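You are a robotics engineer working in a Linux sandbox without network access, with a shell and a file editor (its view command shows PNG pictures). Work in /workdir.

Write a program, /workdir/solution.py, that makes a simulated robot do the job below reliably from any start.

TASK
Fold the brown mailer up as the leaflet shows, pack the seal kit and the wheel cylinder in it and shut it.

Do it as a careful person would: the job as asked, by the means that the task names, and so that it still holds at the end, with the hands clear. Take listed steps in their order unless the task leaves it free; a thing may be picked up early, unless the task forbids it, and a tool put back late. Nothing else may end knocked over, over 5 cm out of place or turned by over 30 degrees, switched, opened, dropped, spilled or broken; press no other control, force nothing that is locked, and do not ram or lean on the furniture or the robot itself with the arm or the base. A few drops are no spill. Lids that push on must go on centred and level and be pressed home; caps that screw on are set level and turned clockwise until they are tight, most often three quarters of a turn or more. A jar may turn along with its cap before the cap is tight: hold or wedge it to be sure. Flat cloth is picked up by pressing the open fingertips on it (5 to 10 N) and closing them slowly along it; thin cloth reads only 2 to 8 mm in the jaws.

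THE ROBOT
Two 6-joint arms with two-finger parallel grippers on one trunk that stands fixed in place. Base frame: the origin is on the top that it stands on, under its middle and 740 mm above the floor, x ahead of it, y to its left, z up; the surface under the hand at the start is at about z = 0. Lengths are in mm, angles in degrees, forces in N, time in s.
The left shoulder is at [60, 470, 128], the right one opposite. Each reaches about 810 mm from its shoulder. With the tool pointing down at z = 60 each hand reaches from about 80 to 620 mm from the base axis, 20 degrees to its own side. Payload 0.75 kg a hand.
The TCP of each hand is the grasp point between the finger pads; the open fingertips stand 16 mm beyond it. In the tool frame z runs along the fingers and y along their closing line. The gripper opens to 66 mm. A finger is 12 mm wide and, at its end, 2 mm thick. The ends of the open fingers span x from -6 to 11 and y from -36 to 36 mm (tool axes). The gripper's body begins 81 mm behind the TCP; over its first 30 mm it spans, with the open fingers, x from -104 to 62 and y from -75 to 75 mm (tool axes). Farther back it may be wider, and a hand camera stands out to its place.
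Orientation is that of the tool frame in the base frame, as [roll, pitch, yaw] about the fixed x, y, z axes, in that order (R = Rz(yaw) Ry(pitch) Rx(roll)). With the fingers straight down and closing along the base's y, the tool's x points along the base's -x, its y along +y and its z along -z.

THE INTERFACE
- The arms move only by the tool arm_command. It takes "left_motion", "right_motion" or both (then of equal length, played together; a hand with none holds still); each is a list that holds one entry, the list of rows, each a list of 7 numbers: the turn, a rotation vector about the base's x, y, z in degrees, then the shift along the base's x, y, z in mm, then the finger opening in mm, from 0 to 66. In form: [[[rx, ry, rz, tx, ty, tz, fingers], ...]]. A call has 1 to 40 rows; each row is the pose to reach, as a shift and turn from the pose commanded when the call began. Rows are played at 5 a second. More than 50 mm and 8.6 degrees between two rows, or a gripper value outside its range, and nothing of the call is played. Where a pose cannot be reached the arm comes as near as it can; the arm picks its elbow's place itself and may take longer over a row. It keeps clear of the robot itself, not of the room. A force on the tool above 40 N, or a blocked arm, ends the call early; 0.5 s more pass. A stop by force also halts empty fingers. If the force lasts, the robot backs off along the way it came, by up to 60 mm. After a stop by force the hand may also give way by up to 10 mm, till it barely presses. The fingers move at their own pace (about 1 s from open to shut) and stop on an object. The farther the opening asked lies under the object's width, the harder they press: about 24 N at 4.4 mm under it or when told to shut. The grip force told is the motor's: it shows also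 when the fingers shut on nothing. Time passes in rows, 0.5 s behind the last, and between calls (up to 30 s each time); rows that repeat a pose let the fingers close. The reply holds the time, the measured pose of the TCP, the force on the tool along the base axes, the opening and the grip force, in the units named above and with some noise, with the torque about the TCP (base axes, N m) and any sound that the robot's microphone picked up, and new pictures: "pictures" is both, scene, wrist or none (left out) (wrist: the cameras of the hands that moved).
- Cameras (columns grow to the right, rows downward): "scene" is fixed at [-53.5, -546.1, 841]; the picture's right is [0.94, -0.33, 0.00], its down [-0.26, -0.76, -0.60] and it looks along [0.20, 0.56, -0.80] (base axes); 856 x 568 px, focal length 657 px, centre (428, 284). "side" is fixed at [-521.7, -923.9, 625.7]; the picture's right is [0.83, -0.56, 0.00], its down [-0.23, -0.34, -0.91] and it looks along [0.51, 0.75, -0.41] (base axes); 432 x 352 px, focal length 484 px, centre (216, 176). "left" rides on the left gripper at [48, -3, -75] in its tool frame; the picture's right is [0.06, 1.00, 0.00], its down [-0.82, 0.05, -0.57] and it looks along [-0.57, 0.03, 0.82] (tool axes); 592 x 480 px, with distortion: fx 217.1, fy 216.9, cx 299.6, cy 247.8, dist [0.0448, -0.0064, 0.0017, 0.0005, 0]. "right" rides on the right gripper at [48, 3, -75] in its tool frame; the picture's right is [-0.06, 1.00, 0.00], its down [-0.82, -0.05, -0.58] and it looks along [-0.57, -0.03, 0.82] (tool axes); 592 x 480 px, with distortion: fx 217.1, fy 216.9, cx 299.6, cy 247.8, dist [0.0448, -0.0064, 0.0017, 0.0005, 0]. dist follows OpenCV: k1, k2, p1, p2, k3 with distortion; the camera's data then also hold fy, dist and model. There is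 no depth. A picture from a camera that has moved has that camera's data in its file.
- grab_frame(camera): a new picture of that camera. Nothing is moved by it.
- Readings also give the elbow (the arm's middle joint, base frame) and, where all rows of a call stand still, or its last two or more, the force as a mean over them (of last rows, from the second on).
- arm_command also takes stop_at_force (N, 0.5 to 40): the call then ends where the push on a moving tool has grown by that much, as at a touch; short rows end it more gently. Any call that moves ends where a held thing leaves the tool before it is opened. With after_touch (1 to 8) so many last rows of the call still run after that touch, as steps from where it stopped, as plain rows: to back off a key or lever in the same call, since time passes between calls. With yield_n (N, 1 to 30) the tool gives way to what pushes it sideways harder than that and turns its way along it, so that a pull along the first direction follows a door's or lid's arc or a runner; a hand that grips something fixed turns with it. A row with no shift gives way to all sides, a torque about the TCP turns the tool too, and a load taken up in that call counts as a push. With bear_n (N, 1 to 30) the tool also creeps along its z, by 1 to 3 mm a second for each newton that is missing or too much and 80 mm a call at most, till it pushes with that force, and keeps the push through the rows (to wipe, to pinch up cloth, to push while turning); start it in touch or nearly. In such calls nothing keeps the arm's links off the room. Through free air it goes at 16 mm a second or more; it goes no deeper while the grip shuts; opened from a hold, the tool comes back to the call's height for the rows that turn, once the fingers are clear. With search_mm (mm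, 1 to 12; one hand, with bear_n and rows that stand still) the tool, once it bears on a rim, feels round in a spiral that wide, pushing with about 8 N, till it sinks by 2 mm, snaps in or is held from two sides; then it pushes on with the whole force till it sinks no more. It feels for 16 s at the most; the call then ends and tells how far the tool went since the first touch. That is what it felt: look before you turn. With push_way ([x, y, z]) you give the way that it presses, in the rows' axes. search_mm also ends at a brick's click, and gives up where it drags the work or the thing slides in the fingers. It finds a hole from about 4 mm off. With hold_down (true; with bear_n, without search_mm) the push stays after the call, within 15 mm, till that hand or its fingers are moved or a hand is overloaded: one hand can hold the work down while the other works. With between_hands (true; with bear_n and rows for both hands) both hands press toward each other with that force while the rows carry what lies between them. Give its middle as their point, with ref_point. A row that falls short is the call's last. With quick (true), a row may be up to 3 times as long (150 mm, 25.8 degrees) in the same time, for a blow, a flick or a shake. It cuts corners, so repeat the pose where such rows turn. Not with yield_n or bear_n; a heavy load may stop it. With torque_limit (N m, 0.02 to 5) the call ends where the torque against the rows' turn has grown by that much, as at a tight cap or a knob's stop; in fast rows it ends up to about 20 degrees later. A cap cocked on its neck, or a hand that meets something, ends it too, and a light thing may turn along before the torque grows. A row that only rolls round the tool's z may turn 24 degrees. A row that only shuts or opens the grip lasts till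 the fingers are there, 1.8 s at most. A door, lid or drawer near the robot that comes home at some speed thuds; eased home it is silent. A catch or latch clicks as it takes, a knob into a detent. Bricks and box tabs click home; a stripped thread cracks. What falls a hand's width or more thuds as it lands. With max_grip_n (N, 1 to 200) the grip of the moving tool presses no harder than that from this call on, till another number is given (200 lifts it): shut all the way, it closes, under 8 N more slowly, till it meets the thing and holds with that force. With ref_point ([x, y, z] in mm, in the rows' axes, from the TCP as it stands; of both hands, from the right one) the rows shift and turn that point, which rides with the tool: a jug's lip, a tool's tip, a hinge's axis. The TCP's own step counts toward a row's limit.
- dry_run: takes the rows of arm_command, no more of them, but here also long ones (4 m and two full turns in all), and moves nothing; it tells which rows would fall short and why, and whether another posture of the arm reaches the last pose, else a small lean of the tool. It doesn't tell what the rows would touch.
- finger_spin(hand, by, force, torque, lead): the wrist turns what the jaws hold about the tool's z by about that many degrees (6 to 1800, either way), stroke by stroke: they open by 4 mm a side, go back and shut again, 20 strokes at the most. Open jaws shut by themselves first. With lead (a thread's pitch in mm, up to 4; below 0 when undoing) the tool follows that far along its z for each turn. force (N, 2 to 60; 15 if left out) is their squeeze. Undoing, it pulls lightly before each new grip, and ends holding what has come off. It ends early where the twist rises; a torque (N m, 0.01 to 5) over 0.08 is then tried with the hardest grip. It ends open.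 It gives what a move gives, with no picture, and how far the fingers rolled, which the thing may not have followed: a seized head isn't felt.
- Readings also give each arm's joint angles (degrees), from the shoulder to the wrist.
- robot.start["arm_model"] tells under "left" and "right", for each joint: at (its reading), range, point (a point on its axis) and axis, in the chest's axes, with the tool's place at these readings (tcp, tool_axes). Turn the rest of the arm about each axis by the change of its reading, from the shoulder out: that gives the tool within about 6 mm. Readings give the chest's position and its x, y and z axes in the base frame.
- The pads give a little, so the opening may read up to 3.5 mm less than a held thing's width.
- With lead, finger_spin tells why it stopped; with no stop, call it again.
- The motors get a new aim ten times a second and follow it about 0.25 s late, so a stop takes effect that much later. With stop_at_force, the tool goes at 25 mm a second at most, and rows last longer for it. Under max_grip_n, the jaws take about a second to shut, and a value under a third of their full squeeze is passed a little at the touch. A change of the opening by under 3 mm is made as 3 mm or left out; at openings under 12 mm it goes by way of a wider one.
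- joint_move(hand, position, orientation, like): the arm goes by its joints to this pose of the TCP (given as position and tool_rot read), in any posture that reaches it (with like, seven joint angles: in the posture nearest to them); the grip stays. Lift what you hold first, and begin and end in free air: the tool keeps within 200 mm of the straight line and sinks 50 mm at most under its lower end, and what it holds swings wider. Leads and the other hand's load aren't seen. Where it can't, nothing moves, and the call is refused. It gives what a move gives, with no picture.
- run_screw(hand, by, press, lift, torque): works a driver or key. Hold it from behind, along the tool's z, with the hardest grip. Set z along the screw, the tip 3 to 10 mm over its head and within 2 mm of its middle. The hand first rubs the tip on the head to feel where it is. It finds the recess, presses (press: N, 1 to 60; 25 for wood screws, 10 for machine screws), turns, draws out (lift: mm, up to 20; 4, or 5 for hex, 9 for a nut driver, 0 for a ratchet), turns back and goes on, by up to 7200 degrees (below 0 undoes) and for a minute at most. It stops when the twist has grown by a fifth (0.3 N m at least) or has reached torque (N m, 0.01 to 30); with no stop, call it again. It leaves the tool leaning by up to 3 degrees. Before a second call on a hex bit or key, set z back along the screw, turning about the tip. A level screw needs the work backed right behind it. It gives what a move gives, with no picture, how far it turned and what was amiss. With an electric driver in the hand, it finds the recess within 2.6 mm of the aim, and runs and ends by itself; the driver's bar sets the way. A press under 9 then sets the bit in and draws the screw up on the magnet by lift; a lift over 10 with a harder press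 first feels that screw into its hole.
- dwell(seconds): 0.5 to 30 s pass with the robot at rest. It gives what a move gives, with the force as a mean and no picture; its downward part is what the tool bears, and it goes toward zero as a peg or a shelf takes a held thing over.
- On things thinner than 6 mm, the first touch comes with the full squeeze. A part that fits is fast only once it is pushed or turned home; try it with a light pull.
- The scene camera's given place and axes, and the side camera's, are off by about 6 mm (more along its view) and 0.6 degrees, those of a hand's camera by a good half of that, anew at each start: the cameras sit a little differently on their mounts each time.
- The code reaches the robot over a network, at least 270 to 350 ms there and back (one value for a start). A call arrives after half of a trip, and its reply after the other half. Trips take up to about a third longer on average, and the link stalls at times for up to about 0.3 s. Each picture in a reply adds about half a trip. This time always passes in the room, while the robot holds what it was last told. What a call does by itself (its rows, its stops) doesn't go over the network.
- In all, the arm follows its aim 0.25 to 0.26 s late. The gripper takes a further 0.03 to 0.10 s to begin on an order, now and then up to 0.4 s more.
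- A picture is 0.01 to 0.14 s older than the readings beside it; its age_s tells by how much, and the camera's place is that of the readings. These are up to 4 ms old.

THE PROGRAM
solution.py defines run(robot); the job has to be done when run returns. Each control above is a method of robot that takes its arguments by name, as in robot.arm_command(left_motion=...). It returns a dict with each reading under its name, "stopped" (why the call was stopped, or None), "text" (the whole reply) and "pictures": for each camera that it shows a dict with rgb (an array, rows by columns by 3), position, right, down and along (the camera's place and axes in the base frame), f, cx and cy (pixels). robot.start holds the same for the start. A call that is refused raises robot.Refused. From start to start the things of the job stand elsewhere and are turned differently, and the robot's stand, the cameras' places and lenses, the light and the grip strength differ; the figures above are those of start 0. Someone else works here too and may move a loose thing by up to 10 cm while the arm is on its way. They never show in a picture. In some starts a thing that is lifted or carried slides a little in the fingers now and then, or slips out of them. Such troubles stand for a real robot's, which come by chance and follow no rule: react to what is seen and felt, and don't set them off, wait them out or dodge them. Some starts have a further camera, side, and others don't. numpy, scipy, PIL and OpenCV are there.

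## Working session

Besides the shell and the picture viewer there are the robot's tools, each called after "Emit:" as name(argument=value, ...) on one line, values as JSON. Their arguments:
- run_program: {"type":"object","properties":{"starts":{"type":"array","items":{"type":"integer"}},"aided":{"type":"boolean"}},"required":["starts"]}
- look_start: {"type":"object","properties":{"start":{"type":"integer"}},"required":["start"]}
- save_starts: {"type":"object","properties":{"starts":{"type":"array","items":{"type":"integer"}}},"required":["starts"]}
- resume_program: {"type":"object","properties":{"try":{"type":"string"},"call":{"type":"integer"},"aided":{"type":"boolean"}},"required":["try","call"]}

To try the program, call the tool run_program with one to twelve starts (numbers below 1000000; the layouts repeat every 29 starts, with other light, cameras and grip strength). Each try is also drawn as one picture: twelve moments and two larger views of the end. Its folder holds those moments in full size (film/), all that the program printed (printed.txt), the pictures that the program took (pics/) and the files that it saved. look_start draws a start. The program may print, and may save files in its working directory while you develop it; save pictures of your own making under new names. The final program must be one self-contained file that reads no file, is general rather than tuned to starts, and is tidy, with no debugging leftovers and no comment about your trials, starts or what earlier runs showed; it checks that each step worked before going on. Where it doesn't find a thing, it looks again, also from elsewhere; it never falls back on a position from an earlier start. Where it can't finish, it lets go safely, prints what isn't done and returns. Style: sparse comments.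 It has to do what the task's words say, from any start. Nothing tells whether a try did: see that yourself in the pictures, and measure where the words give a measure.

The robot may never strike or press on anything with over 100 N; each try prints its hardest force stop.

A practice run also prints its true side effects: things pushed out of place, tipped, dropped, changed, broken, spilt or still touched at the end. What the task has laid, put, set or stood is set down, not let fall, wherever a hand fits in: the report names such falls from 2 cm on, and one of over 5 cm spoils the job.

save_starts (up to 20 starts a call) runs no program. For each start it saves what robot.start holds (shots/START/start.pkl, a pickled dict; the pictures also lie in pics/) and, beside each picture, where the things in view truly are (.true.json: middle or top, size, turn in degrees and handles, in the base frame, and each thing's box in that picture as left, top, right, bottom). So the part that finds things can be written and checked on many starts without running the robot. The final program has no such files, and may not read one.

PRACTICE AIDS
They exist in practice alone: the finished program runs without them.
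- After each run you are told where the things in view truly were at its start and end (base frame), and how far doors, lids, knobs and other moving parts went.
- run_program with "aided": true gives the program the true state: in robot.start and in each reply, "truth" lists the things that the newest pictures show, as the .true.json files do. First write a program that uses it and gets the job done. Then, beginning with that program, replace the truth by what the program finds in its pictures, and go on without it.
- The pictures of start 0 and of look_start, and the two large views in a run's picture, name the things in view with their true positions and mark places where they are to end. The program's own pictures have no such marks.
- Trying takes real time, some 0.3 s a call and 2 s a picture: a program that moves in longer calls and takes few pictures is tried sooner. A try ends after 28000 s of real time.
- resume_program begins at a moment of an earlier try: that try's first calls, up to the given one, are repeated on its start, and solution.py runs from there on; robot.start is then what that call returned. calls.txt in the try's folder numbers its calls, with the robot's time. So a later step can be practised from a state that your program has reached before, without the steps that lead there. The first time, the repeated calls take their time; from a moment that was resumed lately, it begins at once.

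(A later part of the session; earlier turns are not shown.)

```bash
cd /workdir; cat dev/job.py
```

```text
class Failed(Exception): pass
UP = A(0, 0, 1)
DOWNWARD = dict(push_way=[0, 0, -1])
def pad(R, width):
    """The tip of the lower finger."""
    a, c = TIP + A(0, width / 2, 0), TIP - A(0, width / 2, 0)
    return a if (R @ a)[2] < (R @ c)[2] else c
def nose(R, way, width=0):
    """How far the fingertips stand out from their middle along a way."""
    C = np.array([(x, y, 16.) for x in (-6, 11) for y in (-width / 2 - 2, width / 2 + 2)])
    return ((C - TIP) @ R.T @ way).max()
def sole(R, width=0):
    """The lowest point of the fingertips, from their middle."""
    C = (np.array([(x, y, 16.) for x in (-6, 11) for y in (-width / 2 - 2, width / 2 + 2)]) - TIP) @ R.T
    w = np.exp(C[:, 2].min() - C[:, 2]); return A(*(w @ C / w.sum())[:2], C[:, 2].min())
def give(h):
    """How far the arm yields upward, in mm per N."""
    return .1 + .9 * (np.linalg.norm((h.tip() - h.kin.point[0])[:2]) / 600) ** 2
def touch(b, h, p, R, off):
    """Sets a fingertip lightly on the table. Returns the height at which it came to rest."""
    p = p + ((R @ (off - TIP))[2] + nose(R, -UP, h.grip)) * UP
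    b.go({h: [(p + 20 * UP, R), (p + 9 * UP,)]}, off=off, speed=8)
    b.settle({h: (p + 6 * UP, R)}, off=off, n=2)
    b.go({h: [(p - max(2, 3 * give(h)) * UP,)]}, off=off, speed=4)
    for _ in range(4):
        z = h.tip(off)[2]; b.go({h: [(h.aimed(off)[0] - 1.5 * UP,)]}, off=off)
        if z - h.tip(off)[2] < .4: break
    log('  touch', h.name[0], 'z %.1f give %.2f pen %.1f' % (h.tip(off)[2] - p[2], give(h), (h.tip(off) - h.aimed(off)[0])[2]), 'F', h.get('force'))
    return h.tip(off)[2]
def hold(b, goals, force=18, **kw):
    """Presses on the card with the fingertips."""
    low = {h: p - sole(R, h.grip) for h, (p, R) in goals.items()}
    b.go({h: [(low[h] + 24 * UP, goals[h][1]), (low[h] + 8 * UP,)] for h in goals}, speed=14)
    b.settle({h: (low[h] + 5 * UP, goals[h][1]) for h in goals}, tol=2, n=1)
    b.go({h: [(low[h],)] for h in goals}, speed=4, hold=0)
    b.go({h: [(low[h],)] for h in goals}, hold=7, bear_n=force, **DOWNWARD, **kw)
    for h in goals: log('  hold', h.name[0], b.box.local(h.tip() - low[h] + b.box.p), 'F', h.get('force'), h.get('torque').tolist())
def let_go(b, hands, by=60):
    """Lifts hands that pressed. Pressing has shifted their commanded poses, which are set anew."""
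    b.go({h: [(h.tip() + 25 * UP,), (h.tip() + 25 * UP - (by - 25) * h.true()[1][:, 2],)] for h in hands}, speed=20, hold=0)
    for h in hands: b.resync(h)
def flip(b, h, hinge, out, length, Q, to):
    """Bends a flat flap up: one fingertip presses on the card by the crease, the jaws draw the other against the flap's edge,
    and the hand turns about the crease. Q gives the hand for each tilt."""
    off = pad(Q(15), 66); other = lambda: h.tip(TIP - (off - TIP) * h.width() / 66); mine = lambda: h.tip(TIP + (off - TIP) * h.width() / 66); tilt = 1.8
    tell = lambda t: log('   ', t, 'out', b.box.local(mine()), 'in', b.box.local(other()), 'tilt %.1f' % tilt, 'F', (h.get('force') @ Rz(b.box.yaw)).round(), 'w', h.width(), h.get('gripper_force'))
    touch(b, h, hinge + out * (length + 2.5), Q(7), off); tell('touch'); table = mine()[2]
    force = float(np.interp(give(h), (.3, .6), (12, 17))); p = h.aimed(off)[0] + 2 * UP; b.go({h: [(p, Q(7)), (p - 2 * out, Q(tilt))]}, off=off, hold=0); tell('set'); b.go({h: [(None,)]}, hold=6, bear_n=force, **DOWNWARD); tell('down'); card = other()[2]
    for _ in range(5):
        miss = mine()[2] - table - max(0, other()[2] - card)
        if -.3 < miss < .4: break
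        tilt += (miss - .1) * .7; b.go({h: [(None, Q(tilt))]}, off=2 * TIP - off, hold=2, bear_n=force, **DOWNWARD); tell('level')
    b.go({h: [(None, None, 45)]}, hold=4, max_grip_n=force * .7); tell('nip')
    p, R = h.true(); pivot = (hinge + 1.5 * UP - p) @ R
    if h.width() > 54.5:
        b.go({h: [(h.aimed(pivot)[0] - 11 * out, Q(tilt - to))]}, off=pivot, turn=4, bear_n=force * .75, hold=0, **DOWNWARD); tell('flip'); peek(b, 'flip', (h.name,), use=False)
    p = h.tip(pivot); b.go({h: [(p + 10 * UP, None, min(66, h.width() + 4)), (p + 24 * UP, None, 66), (p + 45 * UP + 14 * out, Q(0))]}, off=pivot, speed=12, hold=0, max_grip_n=200); b.resync(h)
def raise_edge(b, h, name, at, heading, length, roll, to=36):
    """at is a point of the flap's crease."""
    m = b.box; Q = lambda t: m.aim(heading, t, roll); off = pad(Q(15), 66); out = lambda: -m.way(*Rz(heading)[:, 0]); flat = at - length * Rz(heading)[:2, 0]
    travel(b, h, (m.at(*flat, 60) + 10 * out(), Q(6)), grip=66, off=off); peek(b, 'before', (h.name,))
    for k in range(3):
        flip(b, h, m.at(*at, 0), out(), length, Q, to); peek(b, 'let', (h.name,), **{name: 13})
        if m.on(name, *flat, 0)[2] > 7: return
    b.bad = 1
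def scoop(b, h, name, flat, heading, roll, skew=0, tilt=40):
    """Gets the lower finger under the raised edge of a flap."""
    m = b.box; R = m.aim(heading + skew, tilt, roll); off = pad(R, 66); out = -m.way(*Rz(heading)[:, 0])
    edge = m.on(name, *flat, 0) * A(1, 1, .3) + 1.5 * UP; travel(b, h, (edge + 12 * out + 60 * UP, R), grip=66, off=off)
    b.go({h: [(edge + 12 * out + 12 * UP,)]}, off=off, speed=14); b.settle({h: (edge + 10 * out + 5 * UP, R)}, off=off, n=1, tol=0); b.settle({h: (edge + 6 * out, R)}, off=off, n=2); show(b, 'low', h, off=off)
    b.go({h: [(edge - 17 * out,)]}, off=off, speed=6); show(b, 'under', h, off=off)
def flips(b):
    travel(b, b.R, (A(300, -150, 150), aim(90, 20, 0)))
    b.bad = 0; raise_edge(b, b.L, 'innerR', A(-28, -160), 90, 63, 90)
    raise_edge(b, b.L, 'front', A(-51.5, -38), 0, 65.1, -90)
    raise_edge(b, b.L, 'tuck', A(216.1, -22), 180, 58.1, 90)
    if b.bad: raise Failed('not raised')
def follow(b, h, way, off=TIP, lag=0, most=28, near=2.5, tries=3, loose=None):
    """Goes through poses under load, one at a time, and leads by what the arm has yielded so far."""
    for k, (p, *rest) in enumerate(way + way[-1:] * tries):
        if b.go({h: [(p + lag, *rest)]}, speed=9, off=off, hold=0)['stopped']: return None
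        lack = p - h.tip(off); log('    lack', lack @ Rz(b.box.yaw), 'lag', (lag + 0 * p) @ Rz(b.box.yaw), 'F', (h.get('force') @ Rz(b.box.yaw)).round(), 'other', (b.L if h is b.R else b.R).get('force').round()) if k >= len(way) - 1 else 0
        if k >= len(way) - 1 and np.linalg.norm(lack) < near: break
        lag = lag + .85 * lack; lag *= min(1, most / np.linalg.norm(lag))
        if loose is not None: lag -= loose * (lag @ loose - np.clip(lag @ loose, -14, 4 + k))
    return lag
def arc(at, a0, a1, step=9): return [at(a) for a in np.linspace(a0, a1, int(abs(a1 - a0) / step) + 2)[1:]]
def start(b):
    b.L.dq, b.R.dq = DQ0; peek(b, 'start')
def drag(b, x, y, goal, hands=None):
    """Moves the blank with hands that press on it already. It takes two to turn it."""
    m, hands = b.box, hands or (b.L, b.R)
    for k in range(4):
        yaw = goal if len(hands) > 1 else m.yaw
        spot = {h: (m.local(h.tip()), Rz(-m.yaw) @ h.aimed()[1], h.aimed()[0] - h.tip()) for h in hands}
        turn, step = (yaw - m.yaw) * 1.1, A(x, y, 0) - m.p; n = int(max(abs(turn) / 3, np.linalg.norm(step) / 10)) + 1
        at = lambda p, R, lead, t: (m.p + step * t + Rz(m.yaw + turn * t) @ p + lead, Rz(m.yaw + turn * t * b.along) @ R)
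        b.go({h: [at(*spot[h], k / n) for k in range(1, n + 1)] for h in hands}, bear_n=8, **DOWNWARD); show(b, 'moved'); peek(b, 'moved', pose=(x, y, yaw))
        if (abs(yaw - m.yaw) < 2.5 or len(hands) < 2) and np.linalg.norm(A(x, y, 0) - m.p) < 6: break
def turn1(b):
    m, L, R = b.box, b.L, b.R; b.along = 0
    goals = {L: (m.at(90, 70, 3), aim(-70, 0, 0)), R: (m.at(0, -145, 3), aim(100, 42, 0))}
    b.go({h: h.swing(p + 70 * UP, Q, 0, TIP) for h, (p, Q) in goals.items()}); hold(b, goals, 6); peek(b, 'pressed')
    drag(b, 148, 166, 53); let_go(b, goals); peek(b, 'shifted', pose=(144, 168, 53))
FLANKS = np.array([(x, y * (2 + .44 * d), -d) for d in np.arange(0, 60, 1.) for x in (min(-8, -5 - .33 * d), max(9, 5 + .33 * d)) for y in (-1, 1)])
def face(m, name, u, v, R, inner=False, top=99):
    """Where the shut fingertips are when they, or their flanks up to top above them, bear on a panel's outer (or inner) face, for each angle of its crease."""
    _, _, out, shape = PANELS[name]; rest = max(np.dot(shape, out)) - np.dot((u, v), out)
    def at(a):
        F = m.frames(**{name: a})[name][0]; n = F[:, 2] * (-1 if inner else 1); Q = R(a) if callable(R) else R; P = FLANKS @ Q.T
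        return m.on(name, u, v, 3 * inner, **{name: a}) - n * (P @ n)[(P @ F @ A(*out, 0) < rest) & (P[:, 2] < top)].max(), Q
    return at
def travel(b, h, *poses, grip=0, off=TIP):
    for p, R in poses: b.go({h: h.swing(p, R, grip, off)}, off=off, hold=0)
def blend(m, a0, a1, R0, R1): return lambda a: m.aim(*(A(*R0) + (A(*R1) - R0) * np.clip((a - a0) / (a1 - a0), 0, 1)))
def crease(b, h, name, at, a0, forces=(20, 23, 25, 26), to=160):
    """Folds a wall over nearly flat, as its crease springs back by half."""
    m = b.box; follow(b, h, arc(at, a0, 140), tries=0); p0 = h.tip(); way = m.way(-.3 * PANELS[name][2][0], 0, -.95); angles = np.arange(175, 120, -5)
    for f in forces:
        b.go({h: [(None,)]}, hold=7, bear_n=f, push_way=[*map(float, way)]); got = np.interp(h.tip()[2], [at(a)[0][2] for a in angles], angles)
        peek(b, 'deep%d' % f, use=False, **{name: 160}); log('    got', got, 'F', h.get('force'), m.local(h.tip()))
        if got >= to: break
    h.sunk(h.tip() - p0 + way * (f - 8) * give(h)); b.go({h: arc(at, 150, 75, 12)})
def hold_outer(b, u, tilt=45):
    m, R = b.box, b.R; Q = m.aim(85 if u < 0 else 97, tilt, 0)
    travel(b, R, (m.at(u, -155, 70), Q)); hold(b, {R: (m.at(u, -141, 3), Q)}, 18); peek(b, 'held')
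def back_in(b): hold_outer(b, -8); scoop(b, b.L, 'tuck', (274.2, -22), 180, 90)
chain = lambda a: dict(back=a, lid=a * .2, tuck=12)
def back_up(b):
    m, L = b.box, b.L; Q = L.aimed()[1]; off = pad(Q, 66); at = lambda a: (m.on('tuck', 254, -22, 0, **chain(a)), Q)
    b.go({L: arc(at, 2, 58, 6)}, off=off, speed=15); peek(b, 'up', use=False, **chain(58))
    b.go({L: arc(at, 58, 22, 6) + [(at(20)[0] + m.way(45, 0, 0),)]}, off=off, speed=20); peek(b, 'free', back=27, lid=1, tuck=10)
    if m.angle['back'] < 10: raise Failed('back')
def back_over(b):
    m, L = b.box, b.L; Q = m.aim(180, 48, 180); edge = m.on('tuck', 274.2, -22, 0); top = lambda a: m.on('tuck', 274.2, -22, 0, **chain(a)) + m.way(-2, 0, -28)
    travel(b, L, (edge + m.way(25, 0, -28), Q))
    b.go({L: [(edge + m.way(-2, 0, -28),)] + [(top(a),) for a in np.linspace(m.angle['back'] + 3, 62, 5)]}, speed=15); peek(b, 'up', use=False, **chain(62))
    at = lambda a: face(m, 'back', np.interp(a, (95, 135), (104, 124)), -60, blend(m, 110, 170, (180, 48, 180), (180, 32, 180)))(a); b.go({L: [at(66)]}, speed=12); peek(b, 'down', use=False, back=66, lid=8, tuck=10)
    crease(b, L, 'back', at, 66); b.go({L: [(at(75)[0] + m.way(30, 0, 0),)]}); b.resync(L); peek(b, 'free', back=89, lid=1, bearL=-38, bearR=-38)
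def back_ear_(b):
    m, L = b.box, b.L; at = face(m, 'bearR', 85, -116, m.aim(172, 43, 180), top=25); p, Q = at(m.angle['bearR'] - 22)
    travel(b, L, (m.at(105, -80, 38), Q)); b.go({L: [(p,)] + arc(at, -50, 62)}, speed=12); peek(b, 'ear', use=False, bearR=62); b.go({L: [(m.at(60, -122, 38),), (m.at(120, -110, 70),)]}); peek(b, 'free', bearR=28, back=88)
def turn2(b):
    m, L, R = b.box, b.L, b.R; Q = m.aim(-90, 0, -10); b.along = .7
    travel(b, L, (m.at(150, -40, 280), m.aim(180, 20, 180)), (m.at(-70, 60, 290), Q), (m.at(-70, 60, 80), Q))
    hold(b, {L: (m.at(-70, 60, 3), Q)}, 8); peek(b, 'pressed'); drag(b, 266, 158, 11); let_go(b, [L, R]); peek(b, 'shifted')
def front_in(b): hold_outer(b, 6); scoop(b, b.L, 'front', (-116.6, -38), 0, -90, skew=-18)
def front_up(b):
    m, L = b.box, b.L; Q = L.aimed()[1]; off = pad(Q, 66); at = lambda a: (m.on('front', -100, -38, -5 * min(a / 45, 1), front=a), Q)
    follow(b, L, arc(at, 5, 92), off, tries=0); peek(b, 'up', use=False, front=90)
    b.go({L: arc(at, 92, 40) + [(at(40)[0] + m.way(-30, 10, 5),), (at(40)[0] + m.way(-30, 10, 40),)]}, off=off); peek(b, 'free', front=48)
def front_over(b):
    m, L = b.box, b.L; at = lambda a: face(m, 'front', np.interp(a, (95, 135), (-104, -111)), -62, blend(m, 60, 170, (-32, 42, -160), (-26, 30, -160)))(a); a0 = max(m.angle['front'] - 3, 35); p, Q = at(a0)
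    travel(b, L, (p + m.way(-22, 15, 50), Q), (p + m.way(-22, 5, 3), Q)); b.go({L: [(p,)]}, speed=12); peek(b, 'ready', use=False)
    crease(b, L, 'front', at, a0, (22, 24, 25, 26), 154); b.go({L: [(at(75)[0] + m.way(-20, 10, 60),)]}); b.resync(L); peek(b, 'free', front=89, fearL=-38, fearR=-38)
class Side:
    """The mailer as seen for the work on one side. Figures are given for the right one and mirrored for the left."""
    def __init__(s, b, end):
        s.m, s.end, s.k = b.box, end, 1 if end == 'R' else -1; s.work, s.hold = (b.R, b.L)[::s.k]
    def n(s, name): return name if name in PANELS else name + s.end
    def all(s, angles): return {s.n(k): a for k, a in angles.items()}
    def at(s, u, v, z): return s.m.at(u, v * s.k, z)
    def way(s, u, v, z): return s.m.way(u, v * s.k, z)
    def aim(s, heading, tilt, roll): return s.m.aim(heading * s.k, tilt, roll * s.k)
    def on(s, name, u, v, z=1.5, **angles): return s.m.on(s.n(name), u, v * s.k, z, **s.all(angles))
    def face(s, name, u, v, R, **kw): return face(s.m, s.n(name), u, v * s.k, R, **kw)
    def angle(s, name): return s.m.angle[s.n(name)]
def finger(R, way, width):
    """The tip of the finger that lies toward a way."""
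    return TIP + A(0, width / 2, 0) * np.sign(R[:, 1] @ way)
def hold_in(b, s, v=5, force=22):
    """Straddles the front wall and presses on the floor with the inner finger."""
    Q = s.aim(-108, 30, 198) if s.k > 0 else s.aim(-136, 12, 198); p = s.at(-22 if s.k > 0 else -28, v, 3); off = finger(Q, s.way(1, 0, 0), 66)
    travel(b, s.hold, (p + s.way(-55, 40, 100), Q), (p + 80 * UP, Q), grip=66, off=off); hold(b, {s.hold: (p, Q)}, force)
def hold_left(b):
    let_go(b, [b.R], 70); travel(b, b.R, (A(270, -110, 150), aim(90, 30, 0))); hold_in(b, Side(b, 'R'), force=8); peek(b, 'held'); b.along = 0; drag(b, 236, 162, 0, [b.L])
    b.go({b.L: [(None,)]}, hold=7, bear_n=20, **DOWNWARD); peek(b, 'held'); show(b, 'held', b.L)
def sweep(b, s, name, e, stance, more=()):
    """Sweeps an ear round from the side with the inner face of one finger, low down, so that its wall does not lean."""
    h = s.work
    def at(a, r, z, w):
        Q = stance(a); side = finger(Q, s.way(e, 0, 0), w) - TIP
        return s.at(e * (51.5 - r * np.sin(np.radians(a))), -88 - r * np.cos(np.radians(a)), z) - Q @ side, Q, w
    p, Q, _ = at(-68, 45, 17, 60); travel(b, h, (p + s.way(-15 * e, -70, 50), Q), (p + s.way(0, -40, 8), Q), grip=60); b.go({h: [(p,)]}, speed=12); peek(b, 'ready', use=False)
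    way = [at(*k) for k in ((-50, 26, 17, 60), (-20, 24, 17, 60), (5, 26, 17, 44), (25, 30, 19, 28), (42, 33, 21, 28), (58, 34, 23, 28), (74, 34, 25, 28), (90, 34, 27, 28), *more)]
    follow(b, h, way, tries=1, most=10); peek(b, 'ear', use=False, **{s.n(name): 145 if more else 90})
    b.go({h: way[:6:-1] + ([(s.at(-22, -102, 30),), (s.at(-25, -130, 90),)] if more else [(s.at(15 * e, -125, 27),), (s.at(10 * e, -170, 70),)])}, speed=20); peek(b, 'free', **{s.n(name): 78 if more else 48})
def ear(b, s, name, e, R0, R1, to=168):
    m, h = b.box, s.work; wall = 'back' if e > 0 else 'front'; lean = 80 if s.k > 0 else 90; m.angle[wall] = lean
    height = lambda a: 31 if e > 0 else np.interp(a, (70, 120), (15, 33))
    at = lambda a: s.face(name, (51.5 + height(a)) * e, -121, blend(s, -35, 145, R0, R1), top=57 - height(a))(a); a0 = s.angle(name) - 15; p, Q = at(a0)
    travel(b, h, (p + s.way(-15, -60, 25), Q), (p + s.way(-10, -28, 0), Q)); b.go({h: [(p,)]}, speed=15); peek(b, 'ready', use=False)
    follow(b, h, arc(at, a0, to, 16), tries=1, most=10); peek(b, 'over', use=False, **{s.n(name): to - 5})
    b.go({h: [(p, Q) for p, Q in arc(at, to, 60, 14)] + [(s.at(20 * e - 10, -150, 50),)]}); peek(b, 'free', **{s.n(name): 87, wall: lean})
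def ear_b1(b, s): sweep(b, s, 'bear', 1, lambda a: s.aim(85, 53, 0))
def ear_b2(b, s): ear(b, s, 'bear', 1, *(((34, 43, 150), (38, 42, 150)) if s.k > 0 else ((26, 35, 147), (26, 35, 147))))
def ear_f(b, s): sweep(b, s, 'fear', -1, blend(s, 90, 150, (78, 50, -8), (91, 48, -8)), [(102, 34, 29, 0), (116, 35, 31, 0), (128, 35, 33, 0), (140, 36, 33, 0), (152, 36, 33, 0), (162, 36, 33, 0)])
def upright(b):
    s = Side(b, 'R'); m, h = b.box, s.work; Q = s.aim(88, 30, 0); at = s.face('front', -102, -58, Q); p = at(m.angle['front'] - 12)[0]
    travel(b, h, (p + s.way(-10, -70, 45), Q), (p + s.way(-10, -30, 0), Q)); follow(b, h, [(p, Q), at(85), at(96)], tries=1, most=8); peek(b, 'nudge', use=False, front=95)
    b.go({h: [(at(80)[0],), (p + s.way(-10, 0, 0),), (p + s.way(-10, -90, 60),)]}, speed=12); peek(b, 'free', front=89)
    Q = s.aim(75, 45, -30); k = m.angle; top = lambda a, bend: s.on('tuck', 245, -52, -8, back=a, lid=k['lid'] + bend, tuck=k['tuck'] + bend / 2); p = top(k['back'] - 5, 0)
    travel(b, h, (s.at(-20, -170, 190), Q), (p + s.way(10, -70, 10), Q)); b.go({h: [(p + s.way(10, 0, 0),), (top(91, 5),)]}, speed=10); peek(b, 'nudge', use=False, back=89)
    b.go({h: [(p,), (p + s.way(0, -70, 10),)]}, speed=12); peek(b, 'free', back=88)
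def wing_back(b):
    """Bends the lid and its wing back, out of the side wall's way."""
    s = Side(b, 'R'); m, h = b.box, s.work; Q = s.aim(38, 42, 150); k = dict(m.angle); mix = lambda name, to, t: k[s.n(name)] + (to - k[s.n(name)]) * t
    at = lambda t: (s.on('wing', 188, -100, 7, back=mix('back', 76, t), lid=mix('lid', -36, t), wing=mix('wing', -30, t)), Q)
    travel(b, h, (at(-.25)[0] + s.way(0, -10, 0), Q)); b.go({h: [at(t) for t in np.linspace(0, 1, 5)]}, speed=15); peek(b, 'bent', use=False, back=76, lid=-36, wingR=-30)
    b.go({h: [at(t) for t in (.75, .5, .25, 0)] + [(s.at(0, -170, 140),)]}, speed=15); peek(b, 'free', back=79, lid=-14, wingR=-10)
def rehold(b, s):
    h = s.hold; Q = h.aimed()[1]; b.go({h: [(h.tip() + 25 * UP,)]}, speed=15); b.resync(h); hold(b, {h: (s.at(-22, 40 if s.k > 0 else 15, 3), Q)}, 18); peek(b, 'held')
def side_in(b, s): scoop(b, s.work, s.n('inner'), (-6, -223 * s.k), 90 * s.k, -90 * s.k)
curl = lambda a: dict(outer=a, top=6 + a * .06, inner=10 + a * .2)
def side_up(b, s):
    h = s.work; Q = h.aimed()[1]; off = pad(Q, 66); at = lambda a: (s.on('inner', -6, -200, 0, **curl(a)), Q)
    b.go({h: arc(at, 2, 74, 8)}, off=off, speed=15); peek(b, 'up', use=False, **s.all(curl(74)))
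    b.go({h: arc(at, 74, 25, 8) + [(at(25)[0] + s.way(0, -45, 0),)]}, off=off, speed=20); peek(b, 'free', **s.all(curl(36)))
def side_over(b, s):
    m, h = b.box, s.work; Q = lambda t: rotv(m.way(0, -15, 0)) @ s.aim(90, t, 90); lead = lambda w: finger(Q(0), s.way(0, 1, 0), w)
    e = s.on('inner', -10, -223, 0); top = lambda a: s.on('inner', -10, -223, 0, **curl(a)) + s.way(0, -6, -13)
    travel(b, h, (e + s.way(0, -60, 60), s.aim(90, 12, 0)), (e + s.way(0, -40, 0), Q(8)), (e + s.way(0, -25, -13), Q(8)), grip=66, off=lead(66)); h.learn()
    b.go({h: [(top(a),) for a in np.linspace(s.angle('outer'), 75, 4)]}, off=lead(66), speed=15); peek(b, 'push', **s.all(curl(75)))
    lag = np.zeros(3)
    def tell():
        F, t = m.frames()[s.n('inner')]; log('    on inner', (h.tip(lead(h.width())) - t) @ F, 'tip', m.local(h.tip()), 'w', h.width(), 'F', (h.get('force') @ Rz(m.yaw)).round(), h.get('gripper_force'))
    for outer, g, tilt, w in ((84, 50, 10, 66), (86, 75, 12, 66), (88, 100, 12, 64), (90, 120, 12, 56), (90, 135, 10, 48), (90, 148, 8, 39), (90, 158, 6, 31)):
        k = dict(outer=outer, top=g * .47, inner=g * .53); p = s.on('inner', -10, -213, 0, **k) - Q(tilt) @ (lead(w) - TIP)
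        for _ in range(2):
            if not b.go({h: [(p + lag, Q(tilt), w)]}, speed=10)['stopped']: break
        lag += .7 * (p - h.tip()); peek(b, 'roll%d' % g, (h.name,), **s.all(dict(k, fear=90, bear=90))); tell()
    p = h.tip() * UP + s.at(-10, -85, 0)
    b.go({h: [(p + lag * A(1, 1, 0) + 1.5 * UP, Q(4), 0)]}, hold=8); peek(b, 'pinch', (h.name,), **s.all(dict(top=76, inner=103))); tell()
def seat(b, s):
    """Slides down the shut wall with a light grip, which drags its tab into the slot."""
    h = s.work; h.rebase()
    for grip, force in ((10, 22), (12, 26)):
        b.go({h: [(None,)]}, hold=4, max_grip_n=grip); r = b.go({h: [(None,)]}, hold=8, bear_n=force, **DOWNWARD); peek(b, 'bear', (h.name,), **s.all(dict(top=90, inner=90))); show(b, 'bear', h)
        if 'click' in r.get('text', 'click'): break
    p = h.aimed()[0]; b.go({h: [(p + 15 * UP,), (None, None, 34)]}, speed=8, hold=3); b.go({h: [(p + 95 * UP,)]}, speed=15, hold=0, max_grip_n=200); b.resync(h); peek(b, 'off')
def cross(b):
    L, R = b.L, b.R; travel(b, R, (A(270, -150, 160), aim(90, 30, 0)))
    L.rebase(); b.go({L: [(None,)]}, hold=5, bear_n=8, **DOWNWARD); b.along = 0; drag(b, 262, 62, 0, [L]); let_go(b, [L], 110)
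def flip_left(b): b.bad = 0; raise_edge(b, b.L, 'innerL', A(-10, 160), -90, 63, -90)
def hold_right(b):
    travel(b, b.L, (b.box.at(-20, 230, 150), b.box.aim(-90, 30, 0))); hold_in(b, Side(b, 'L'), v=47, force=20); peek(b, 'held')
def sided(f, end):
    g = lambda b: f(b, Side(b, end)); g.__name__ = f.__name__ + end; return g
def steer(b, h, way, tag=None, speed=10):
    """Goes through poses one at a time, leading by what the arm lags. The robot ends a call where the card slips from the jaws; it is then repeated."""
    lag = np.zeros(3)
    for k, (p, *rest) in enumerate(way):
        for _ in range(2):
            if not b.go({h: [(p + lag, *rest)]}, speed=speed)['stopped']: break
        lag += .7 * (p - h.tip())
        if tag: peek(b, tag[k][0], (h.name,), **tag[k][1])
    return lag
def wing(b, s):
    m, h = b.box, s.work; lid = m.angle['lid']; Q = lambda heading: s.aim(heading, np.interp(heading, (60, 103), (36, 56)), 0)
    def at(a, give, heading):
        m.angle['lid'] = lid + give; return s.face("wing", 160, -115, Q(heading))(a)
    p, R = at(s.angle('wing') - 16, 0, 90); travel(b, h, (p + s.way(0, -70, 40), R)); b.go({h: [(p,)]}, speed=15); h.learn(); peek(b, 'ready', use=False)
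    stages = ((15, 7, 88), (30, 12, 76), (45, 15, 62), (60, 14, 55), (75, 12, 60), (90, 8, 80)); way = [at(*k) for k in stages]
    steer(b, h, way, [('w%d' % k[0], dict(use=False, **s.all(dict(wing=k[0], lid=lid + k[1])))) for k in stages]); m.angle['lid'] = lid = max(lid, 0); R = Q(103)
    at = lambda a, w: (s.on('wing', 168, -117, -2, wing=a) - R @ (finger(R, s.way(-1, 0, 0), w) - TIP), R, w)
    stages = ((90, 64), (104, 54), (120, 45), (138, 36), (154, 27)); way = [at(*k) for k in stages]
    lag = steer(b, h, [(s.on('wing', 168, -117, -2, wing=90) - Q(85) @ (finger(R, s.way(-1, 0, 0), 64) - TIP), Q(85), 64)] + way, [('w%d' % a, dict(use=False, **s.all(dict(wing=a, lid=lid)))) for a, w in ((90, 0),) + stages])
    b.go({h: [(s.on('lid', 168, -42, 3) + lag, R, 0)]}, hold=7); peek(b, 'pinch', (h.name,), use=False, **s.all(dict(wing=175)))
    b.go({h: way[::-1] + [(way[0][0] + s.way(0, -50, 30),)]}, speed=14); peek(b, 'free', **s.all(dict(wing=97)))
def leave(b):
    L, R, m = b.L, b.R, b.box; travel(b, L, (m.at(-40, 230, 190), m.aim(-90, 20, 0))); let_go(b, [R], 120)
def item(b, name):
    if not MOCK: peek(b, 'goods')
    t = TRUTH.get(name) or {t['name']: t for t in b.r.start['truth']}[name]; yaw = t['yaw']
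    return A(*t['centre'][:2], 0) + Rz(yaw) @ A(0, 6.5 * (name != 'seal kit'), 0), yaw
def put(b, name, along, z, width, v, turn, lean=0):
    """Carries a thing into the tray. It is held along from its middle, with the fingertips z above the board."""
    m, h = b.box, b.R; p, yaw = item(b, name); yaw += turn; hand = rotv([lean, 0, 0]) @ aim(0, 13 + along / 3, 180); Q = Rz(yaw) @ hand; p = p + Rz(yaw) @ A(along, 0, 12 + z)
    travel(b, h, (p + 110 * UP, Q), grip=66); b.go({h: [(p + 40 * UP,)]}, speed=20); b.settle({h: (p + 35 * UP, Q)}); peek(b, 'above', ('right',), use=False)
    b.go({h: [(p,)]}, speed=10); b.settle({h: (p, Q)}, n=1); b.go({h: [(None, None, 0)]}, hold=7); low = h.tip()[2]; show(b, 'grip', h)
    b.go({h: [(p + 120 * UP,)]}, speed=15); peek(b, 'lifted', ('right',), use=False); Q = Rz(m.yaw) @ hand; p = m.at(2 + along, v, low - 9)
    travel(b, h, (p + m.way(0, -60, 100), Q), (p + 90 * UP, Q)); b.settle({h: (p + 80 * UP, Q)}); peek(b, 'over'); b.go({h: [(p + 10 * UP,)]}, speed=12); b.settle({h: (p + 6 * UP, Q)}, n=2)
    b.go({h: [(p,)]}, speed=4); show(b, 'down', h); peek(b, 'down', use=False); b.go({h: [(None, None, width + 12)]}, hold=4); b.go({h: [(p + 85 * UP,)]}, speed=15); peek(b, 'put')
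    log('  ', name, TRUTH.get(name) and (m.local(A(*TRUTH[name]['centre'])), TRUTH[name]['yaw'], TRUTH[name]['tilt']))
def solvable(b, name, along):
    """Of the two ways to take a thing, the one that leaves the wrist the most room."""
    p, yaw = item(b, name); q = [b.R.kin.solve(p + 40 * UP, aim(yaw + t, 11, 180)) for t in (0, 180)]
    return 180 * int(np.argmin([999 if k is None else abs(k[5]) for k in q]))
def pack(b):
    travel(b, b.R, (A(300, -130, 190), aim(70, 0, 0)))
    turn = solvable(b, 'wheel cylinder', 15); 
    put(b, 'seal kit', 4, 4, 46, -19, solvable(b, 'seal kit', 0)); put(b, 'wheel cylinder', 15, 7, 26, 30 if turn else 38, turn, 12)
    travel(b, b.R, (b.box.at(-50, -60, 130), b.R.aimed()[1]), (b.box.at(-60, -200, 150), b.box.aim(90, 30, 0)))
def grip_wall(b, s):
    """Takes the side wall in the jaws and bears down on it."""
    m, h = b.box, s.work; Q = rotv(m.way(0, -33, 0)) @ s.aim(90, 0, 90); p = s.at(-8, -83.5, 44); up = -Q[:, 2]
    travel(b, h, (p + 110 * up + s.way(-10, -60, 0), Q), (p + 70 * up, Q), grip=40); b.settle({h: (p + 45 * up, Q)}, n=2); b.go({h: [(p,)]}, speed=12); peek(b, 'astride', use=False); b.go({h: [(None, None, 0)]}, hold=6); b.go({h: [(None,)]}, hold=6, bear_n=12, **DOWNWARD)
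    show(b, 'wall', h); peek(b, 'wall')
def loose(b, s):
    h = s.work; p, Q = h.true(); b.go({h: [(None, None, 36)]}, hold=3); b.go({h: [(h.tip() - 90 * Q[:, 2],)]}, speed=15, hold=0); b.resync(h); travel(b, h, (s.at(-50, -270, 150), s.aim(90, 30, 0)), grip=36)
def astride(m, tilt): return rotv(m.way(0, tilt, 0)) @ m.aim(-90, np.interp(tilt, (-25, 0), (16, 32)), 0)
def tuck_down(b):
    """Folds the tuck flap by pressing down on its edge with the flat of a finger, which leaves the lid standing."""
    m, h = b.box, b.L; Q = m.aim(-22, 63, ROLL); k = m.angle; under = TIP + A(0, 2 + .44 * 22, 0) * -np.sign(Q[2, 1]) - A(0, 0, 22)
    at = lambda lid, a: (m.on('tuck', 274, 10, 0, lid=lid, tuck=a) - Q @ (under - TIP), Q); p = at(k['lid'], k['tuck'])[0]
    travel(b, h, (p + m.way(-70, 110, 10), Q), (p + m.way(-40, 20, 18), Q)); b.go({h: [(p + 14 * UP,)]}); b.settle({h: (p + 10 * UP, Q)}, n=1); peek(b, 'ready', use=False)
    stages = ((k['lid'], k['tuck']), (k['lid'], 28), (0, 45), (0, 62), (0, 80)); way = [at(*k) for k in stages]
    more = ((0, 98), (0, 115), (0, 135)); way += [(m.on('tuck', 252, 0, -2, lid=lid, tuck=a), Q) for lid, a in more]
    steer(b, h, way, [('d%d' % k[1], dict(use=False, lid=k[0], tuck=k[1])) for k in stages + more])
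    b.go({h: way[:2:-1] + [(way[3][0] + m.way(-30, 60, 25),)]}, speed=14); peek(b, 'free', lid=0, tuck=72)
ROLL = -90
def tuck(b):
    m, h = b.box, b.L; Q = lambda t: astride(m, t); lead = lambda t, w: Q(t) @ (finger(Q(t), m.way(-1, 0, 0), w) - TIP)
    at = lambda lid, a, r, t, w, off=1.5: (m.on('tuck', 216 + r, 10, -off, lid=lid, tuck=a) - lead(t, w), Q(t), w); k = m.angle
    p = at(k['lid'], k['tuck'], 36, 0, 66, 18)[0]; travel(b, h, (p + m.way(-15, 140, 10), Q(0)), (p + m.way(0, 80, 10), Q(0)), grip=66); b.go({h: [(p,)]}); h.learn(); peek(b, 'ready', use=False)
    stages = ((k['lid'] + 4, 82, 36, 4, 66), (6, 100, 32, 10, 60), (6, 120, 29, 16, 46))
    steer(b, h, [at(*k) for k in stages], [('t%d' % k[1], dict(use=False, lid=k[0], tuck=k[1])) for k in stages])
def corner(m, lid, a, tilt, r=29):
    """The jaws astride the crease between lid and tuck flap, the front finger r from it on the flap."""
    Q = astride(m, tilt); y = Q[:, 1] * np.sign(Q[:, 1] @ m.way(1, 0, 0)); p = m.on('tuck', 216 + r, 10, 0, lid=lid, tuck=a); F, t = m.frames(lid=lid)['lid']
    w = (t - p) @ F[:, 2] / (y @ F[:, 2]); return p + y * w / 2, Q, w
def close(b):
    m, h = b.box, b.L; stages = ((6, 122, 20), (18, 122, 10), (30, 122, -2), (42, 122, -13), (52, 122, -22), (60, 122, -26), (67, 122, -28))
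    steer(b, h, [corner(m, *k) for k in stages], [('c%d' % k[0], dict(use=False, lid=k[0], tuck=k[1])) for k in stages])
    Q = lambda t: astride(m, t); at = lambda a, t, w: (m.on('lid', 190, 10, -1, lid=a) - Q(t) @ (finger(Q(t), m.way(1, 0, 0), w) - TIP), Q(t), w)
    stages = ((67, -12, 48), (68, 2, 66), (75, 8, 66), (82, 10, 66), (88, 10, 66), (92, 10, 66), (95, 10, 66))
    steer(b, h, [at(*k) for k in stages], [('p%d' % k[0], dict(use=False, lid=min(k[0], 90), tuck=100)) for k in stages]); show(b, 'shut', h)
    b.go({h: [(h.tip() + 80 * UP,)]}, speed=10); peek(b, 'end'); b.call('dwell', seconds=8); peek(b, 'end')
```

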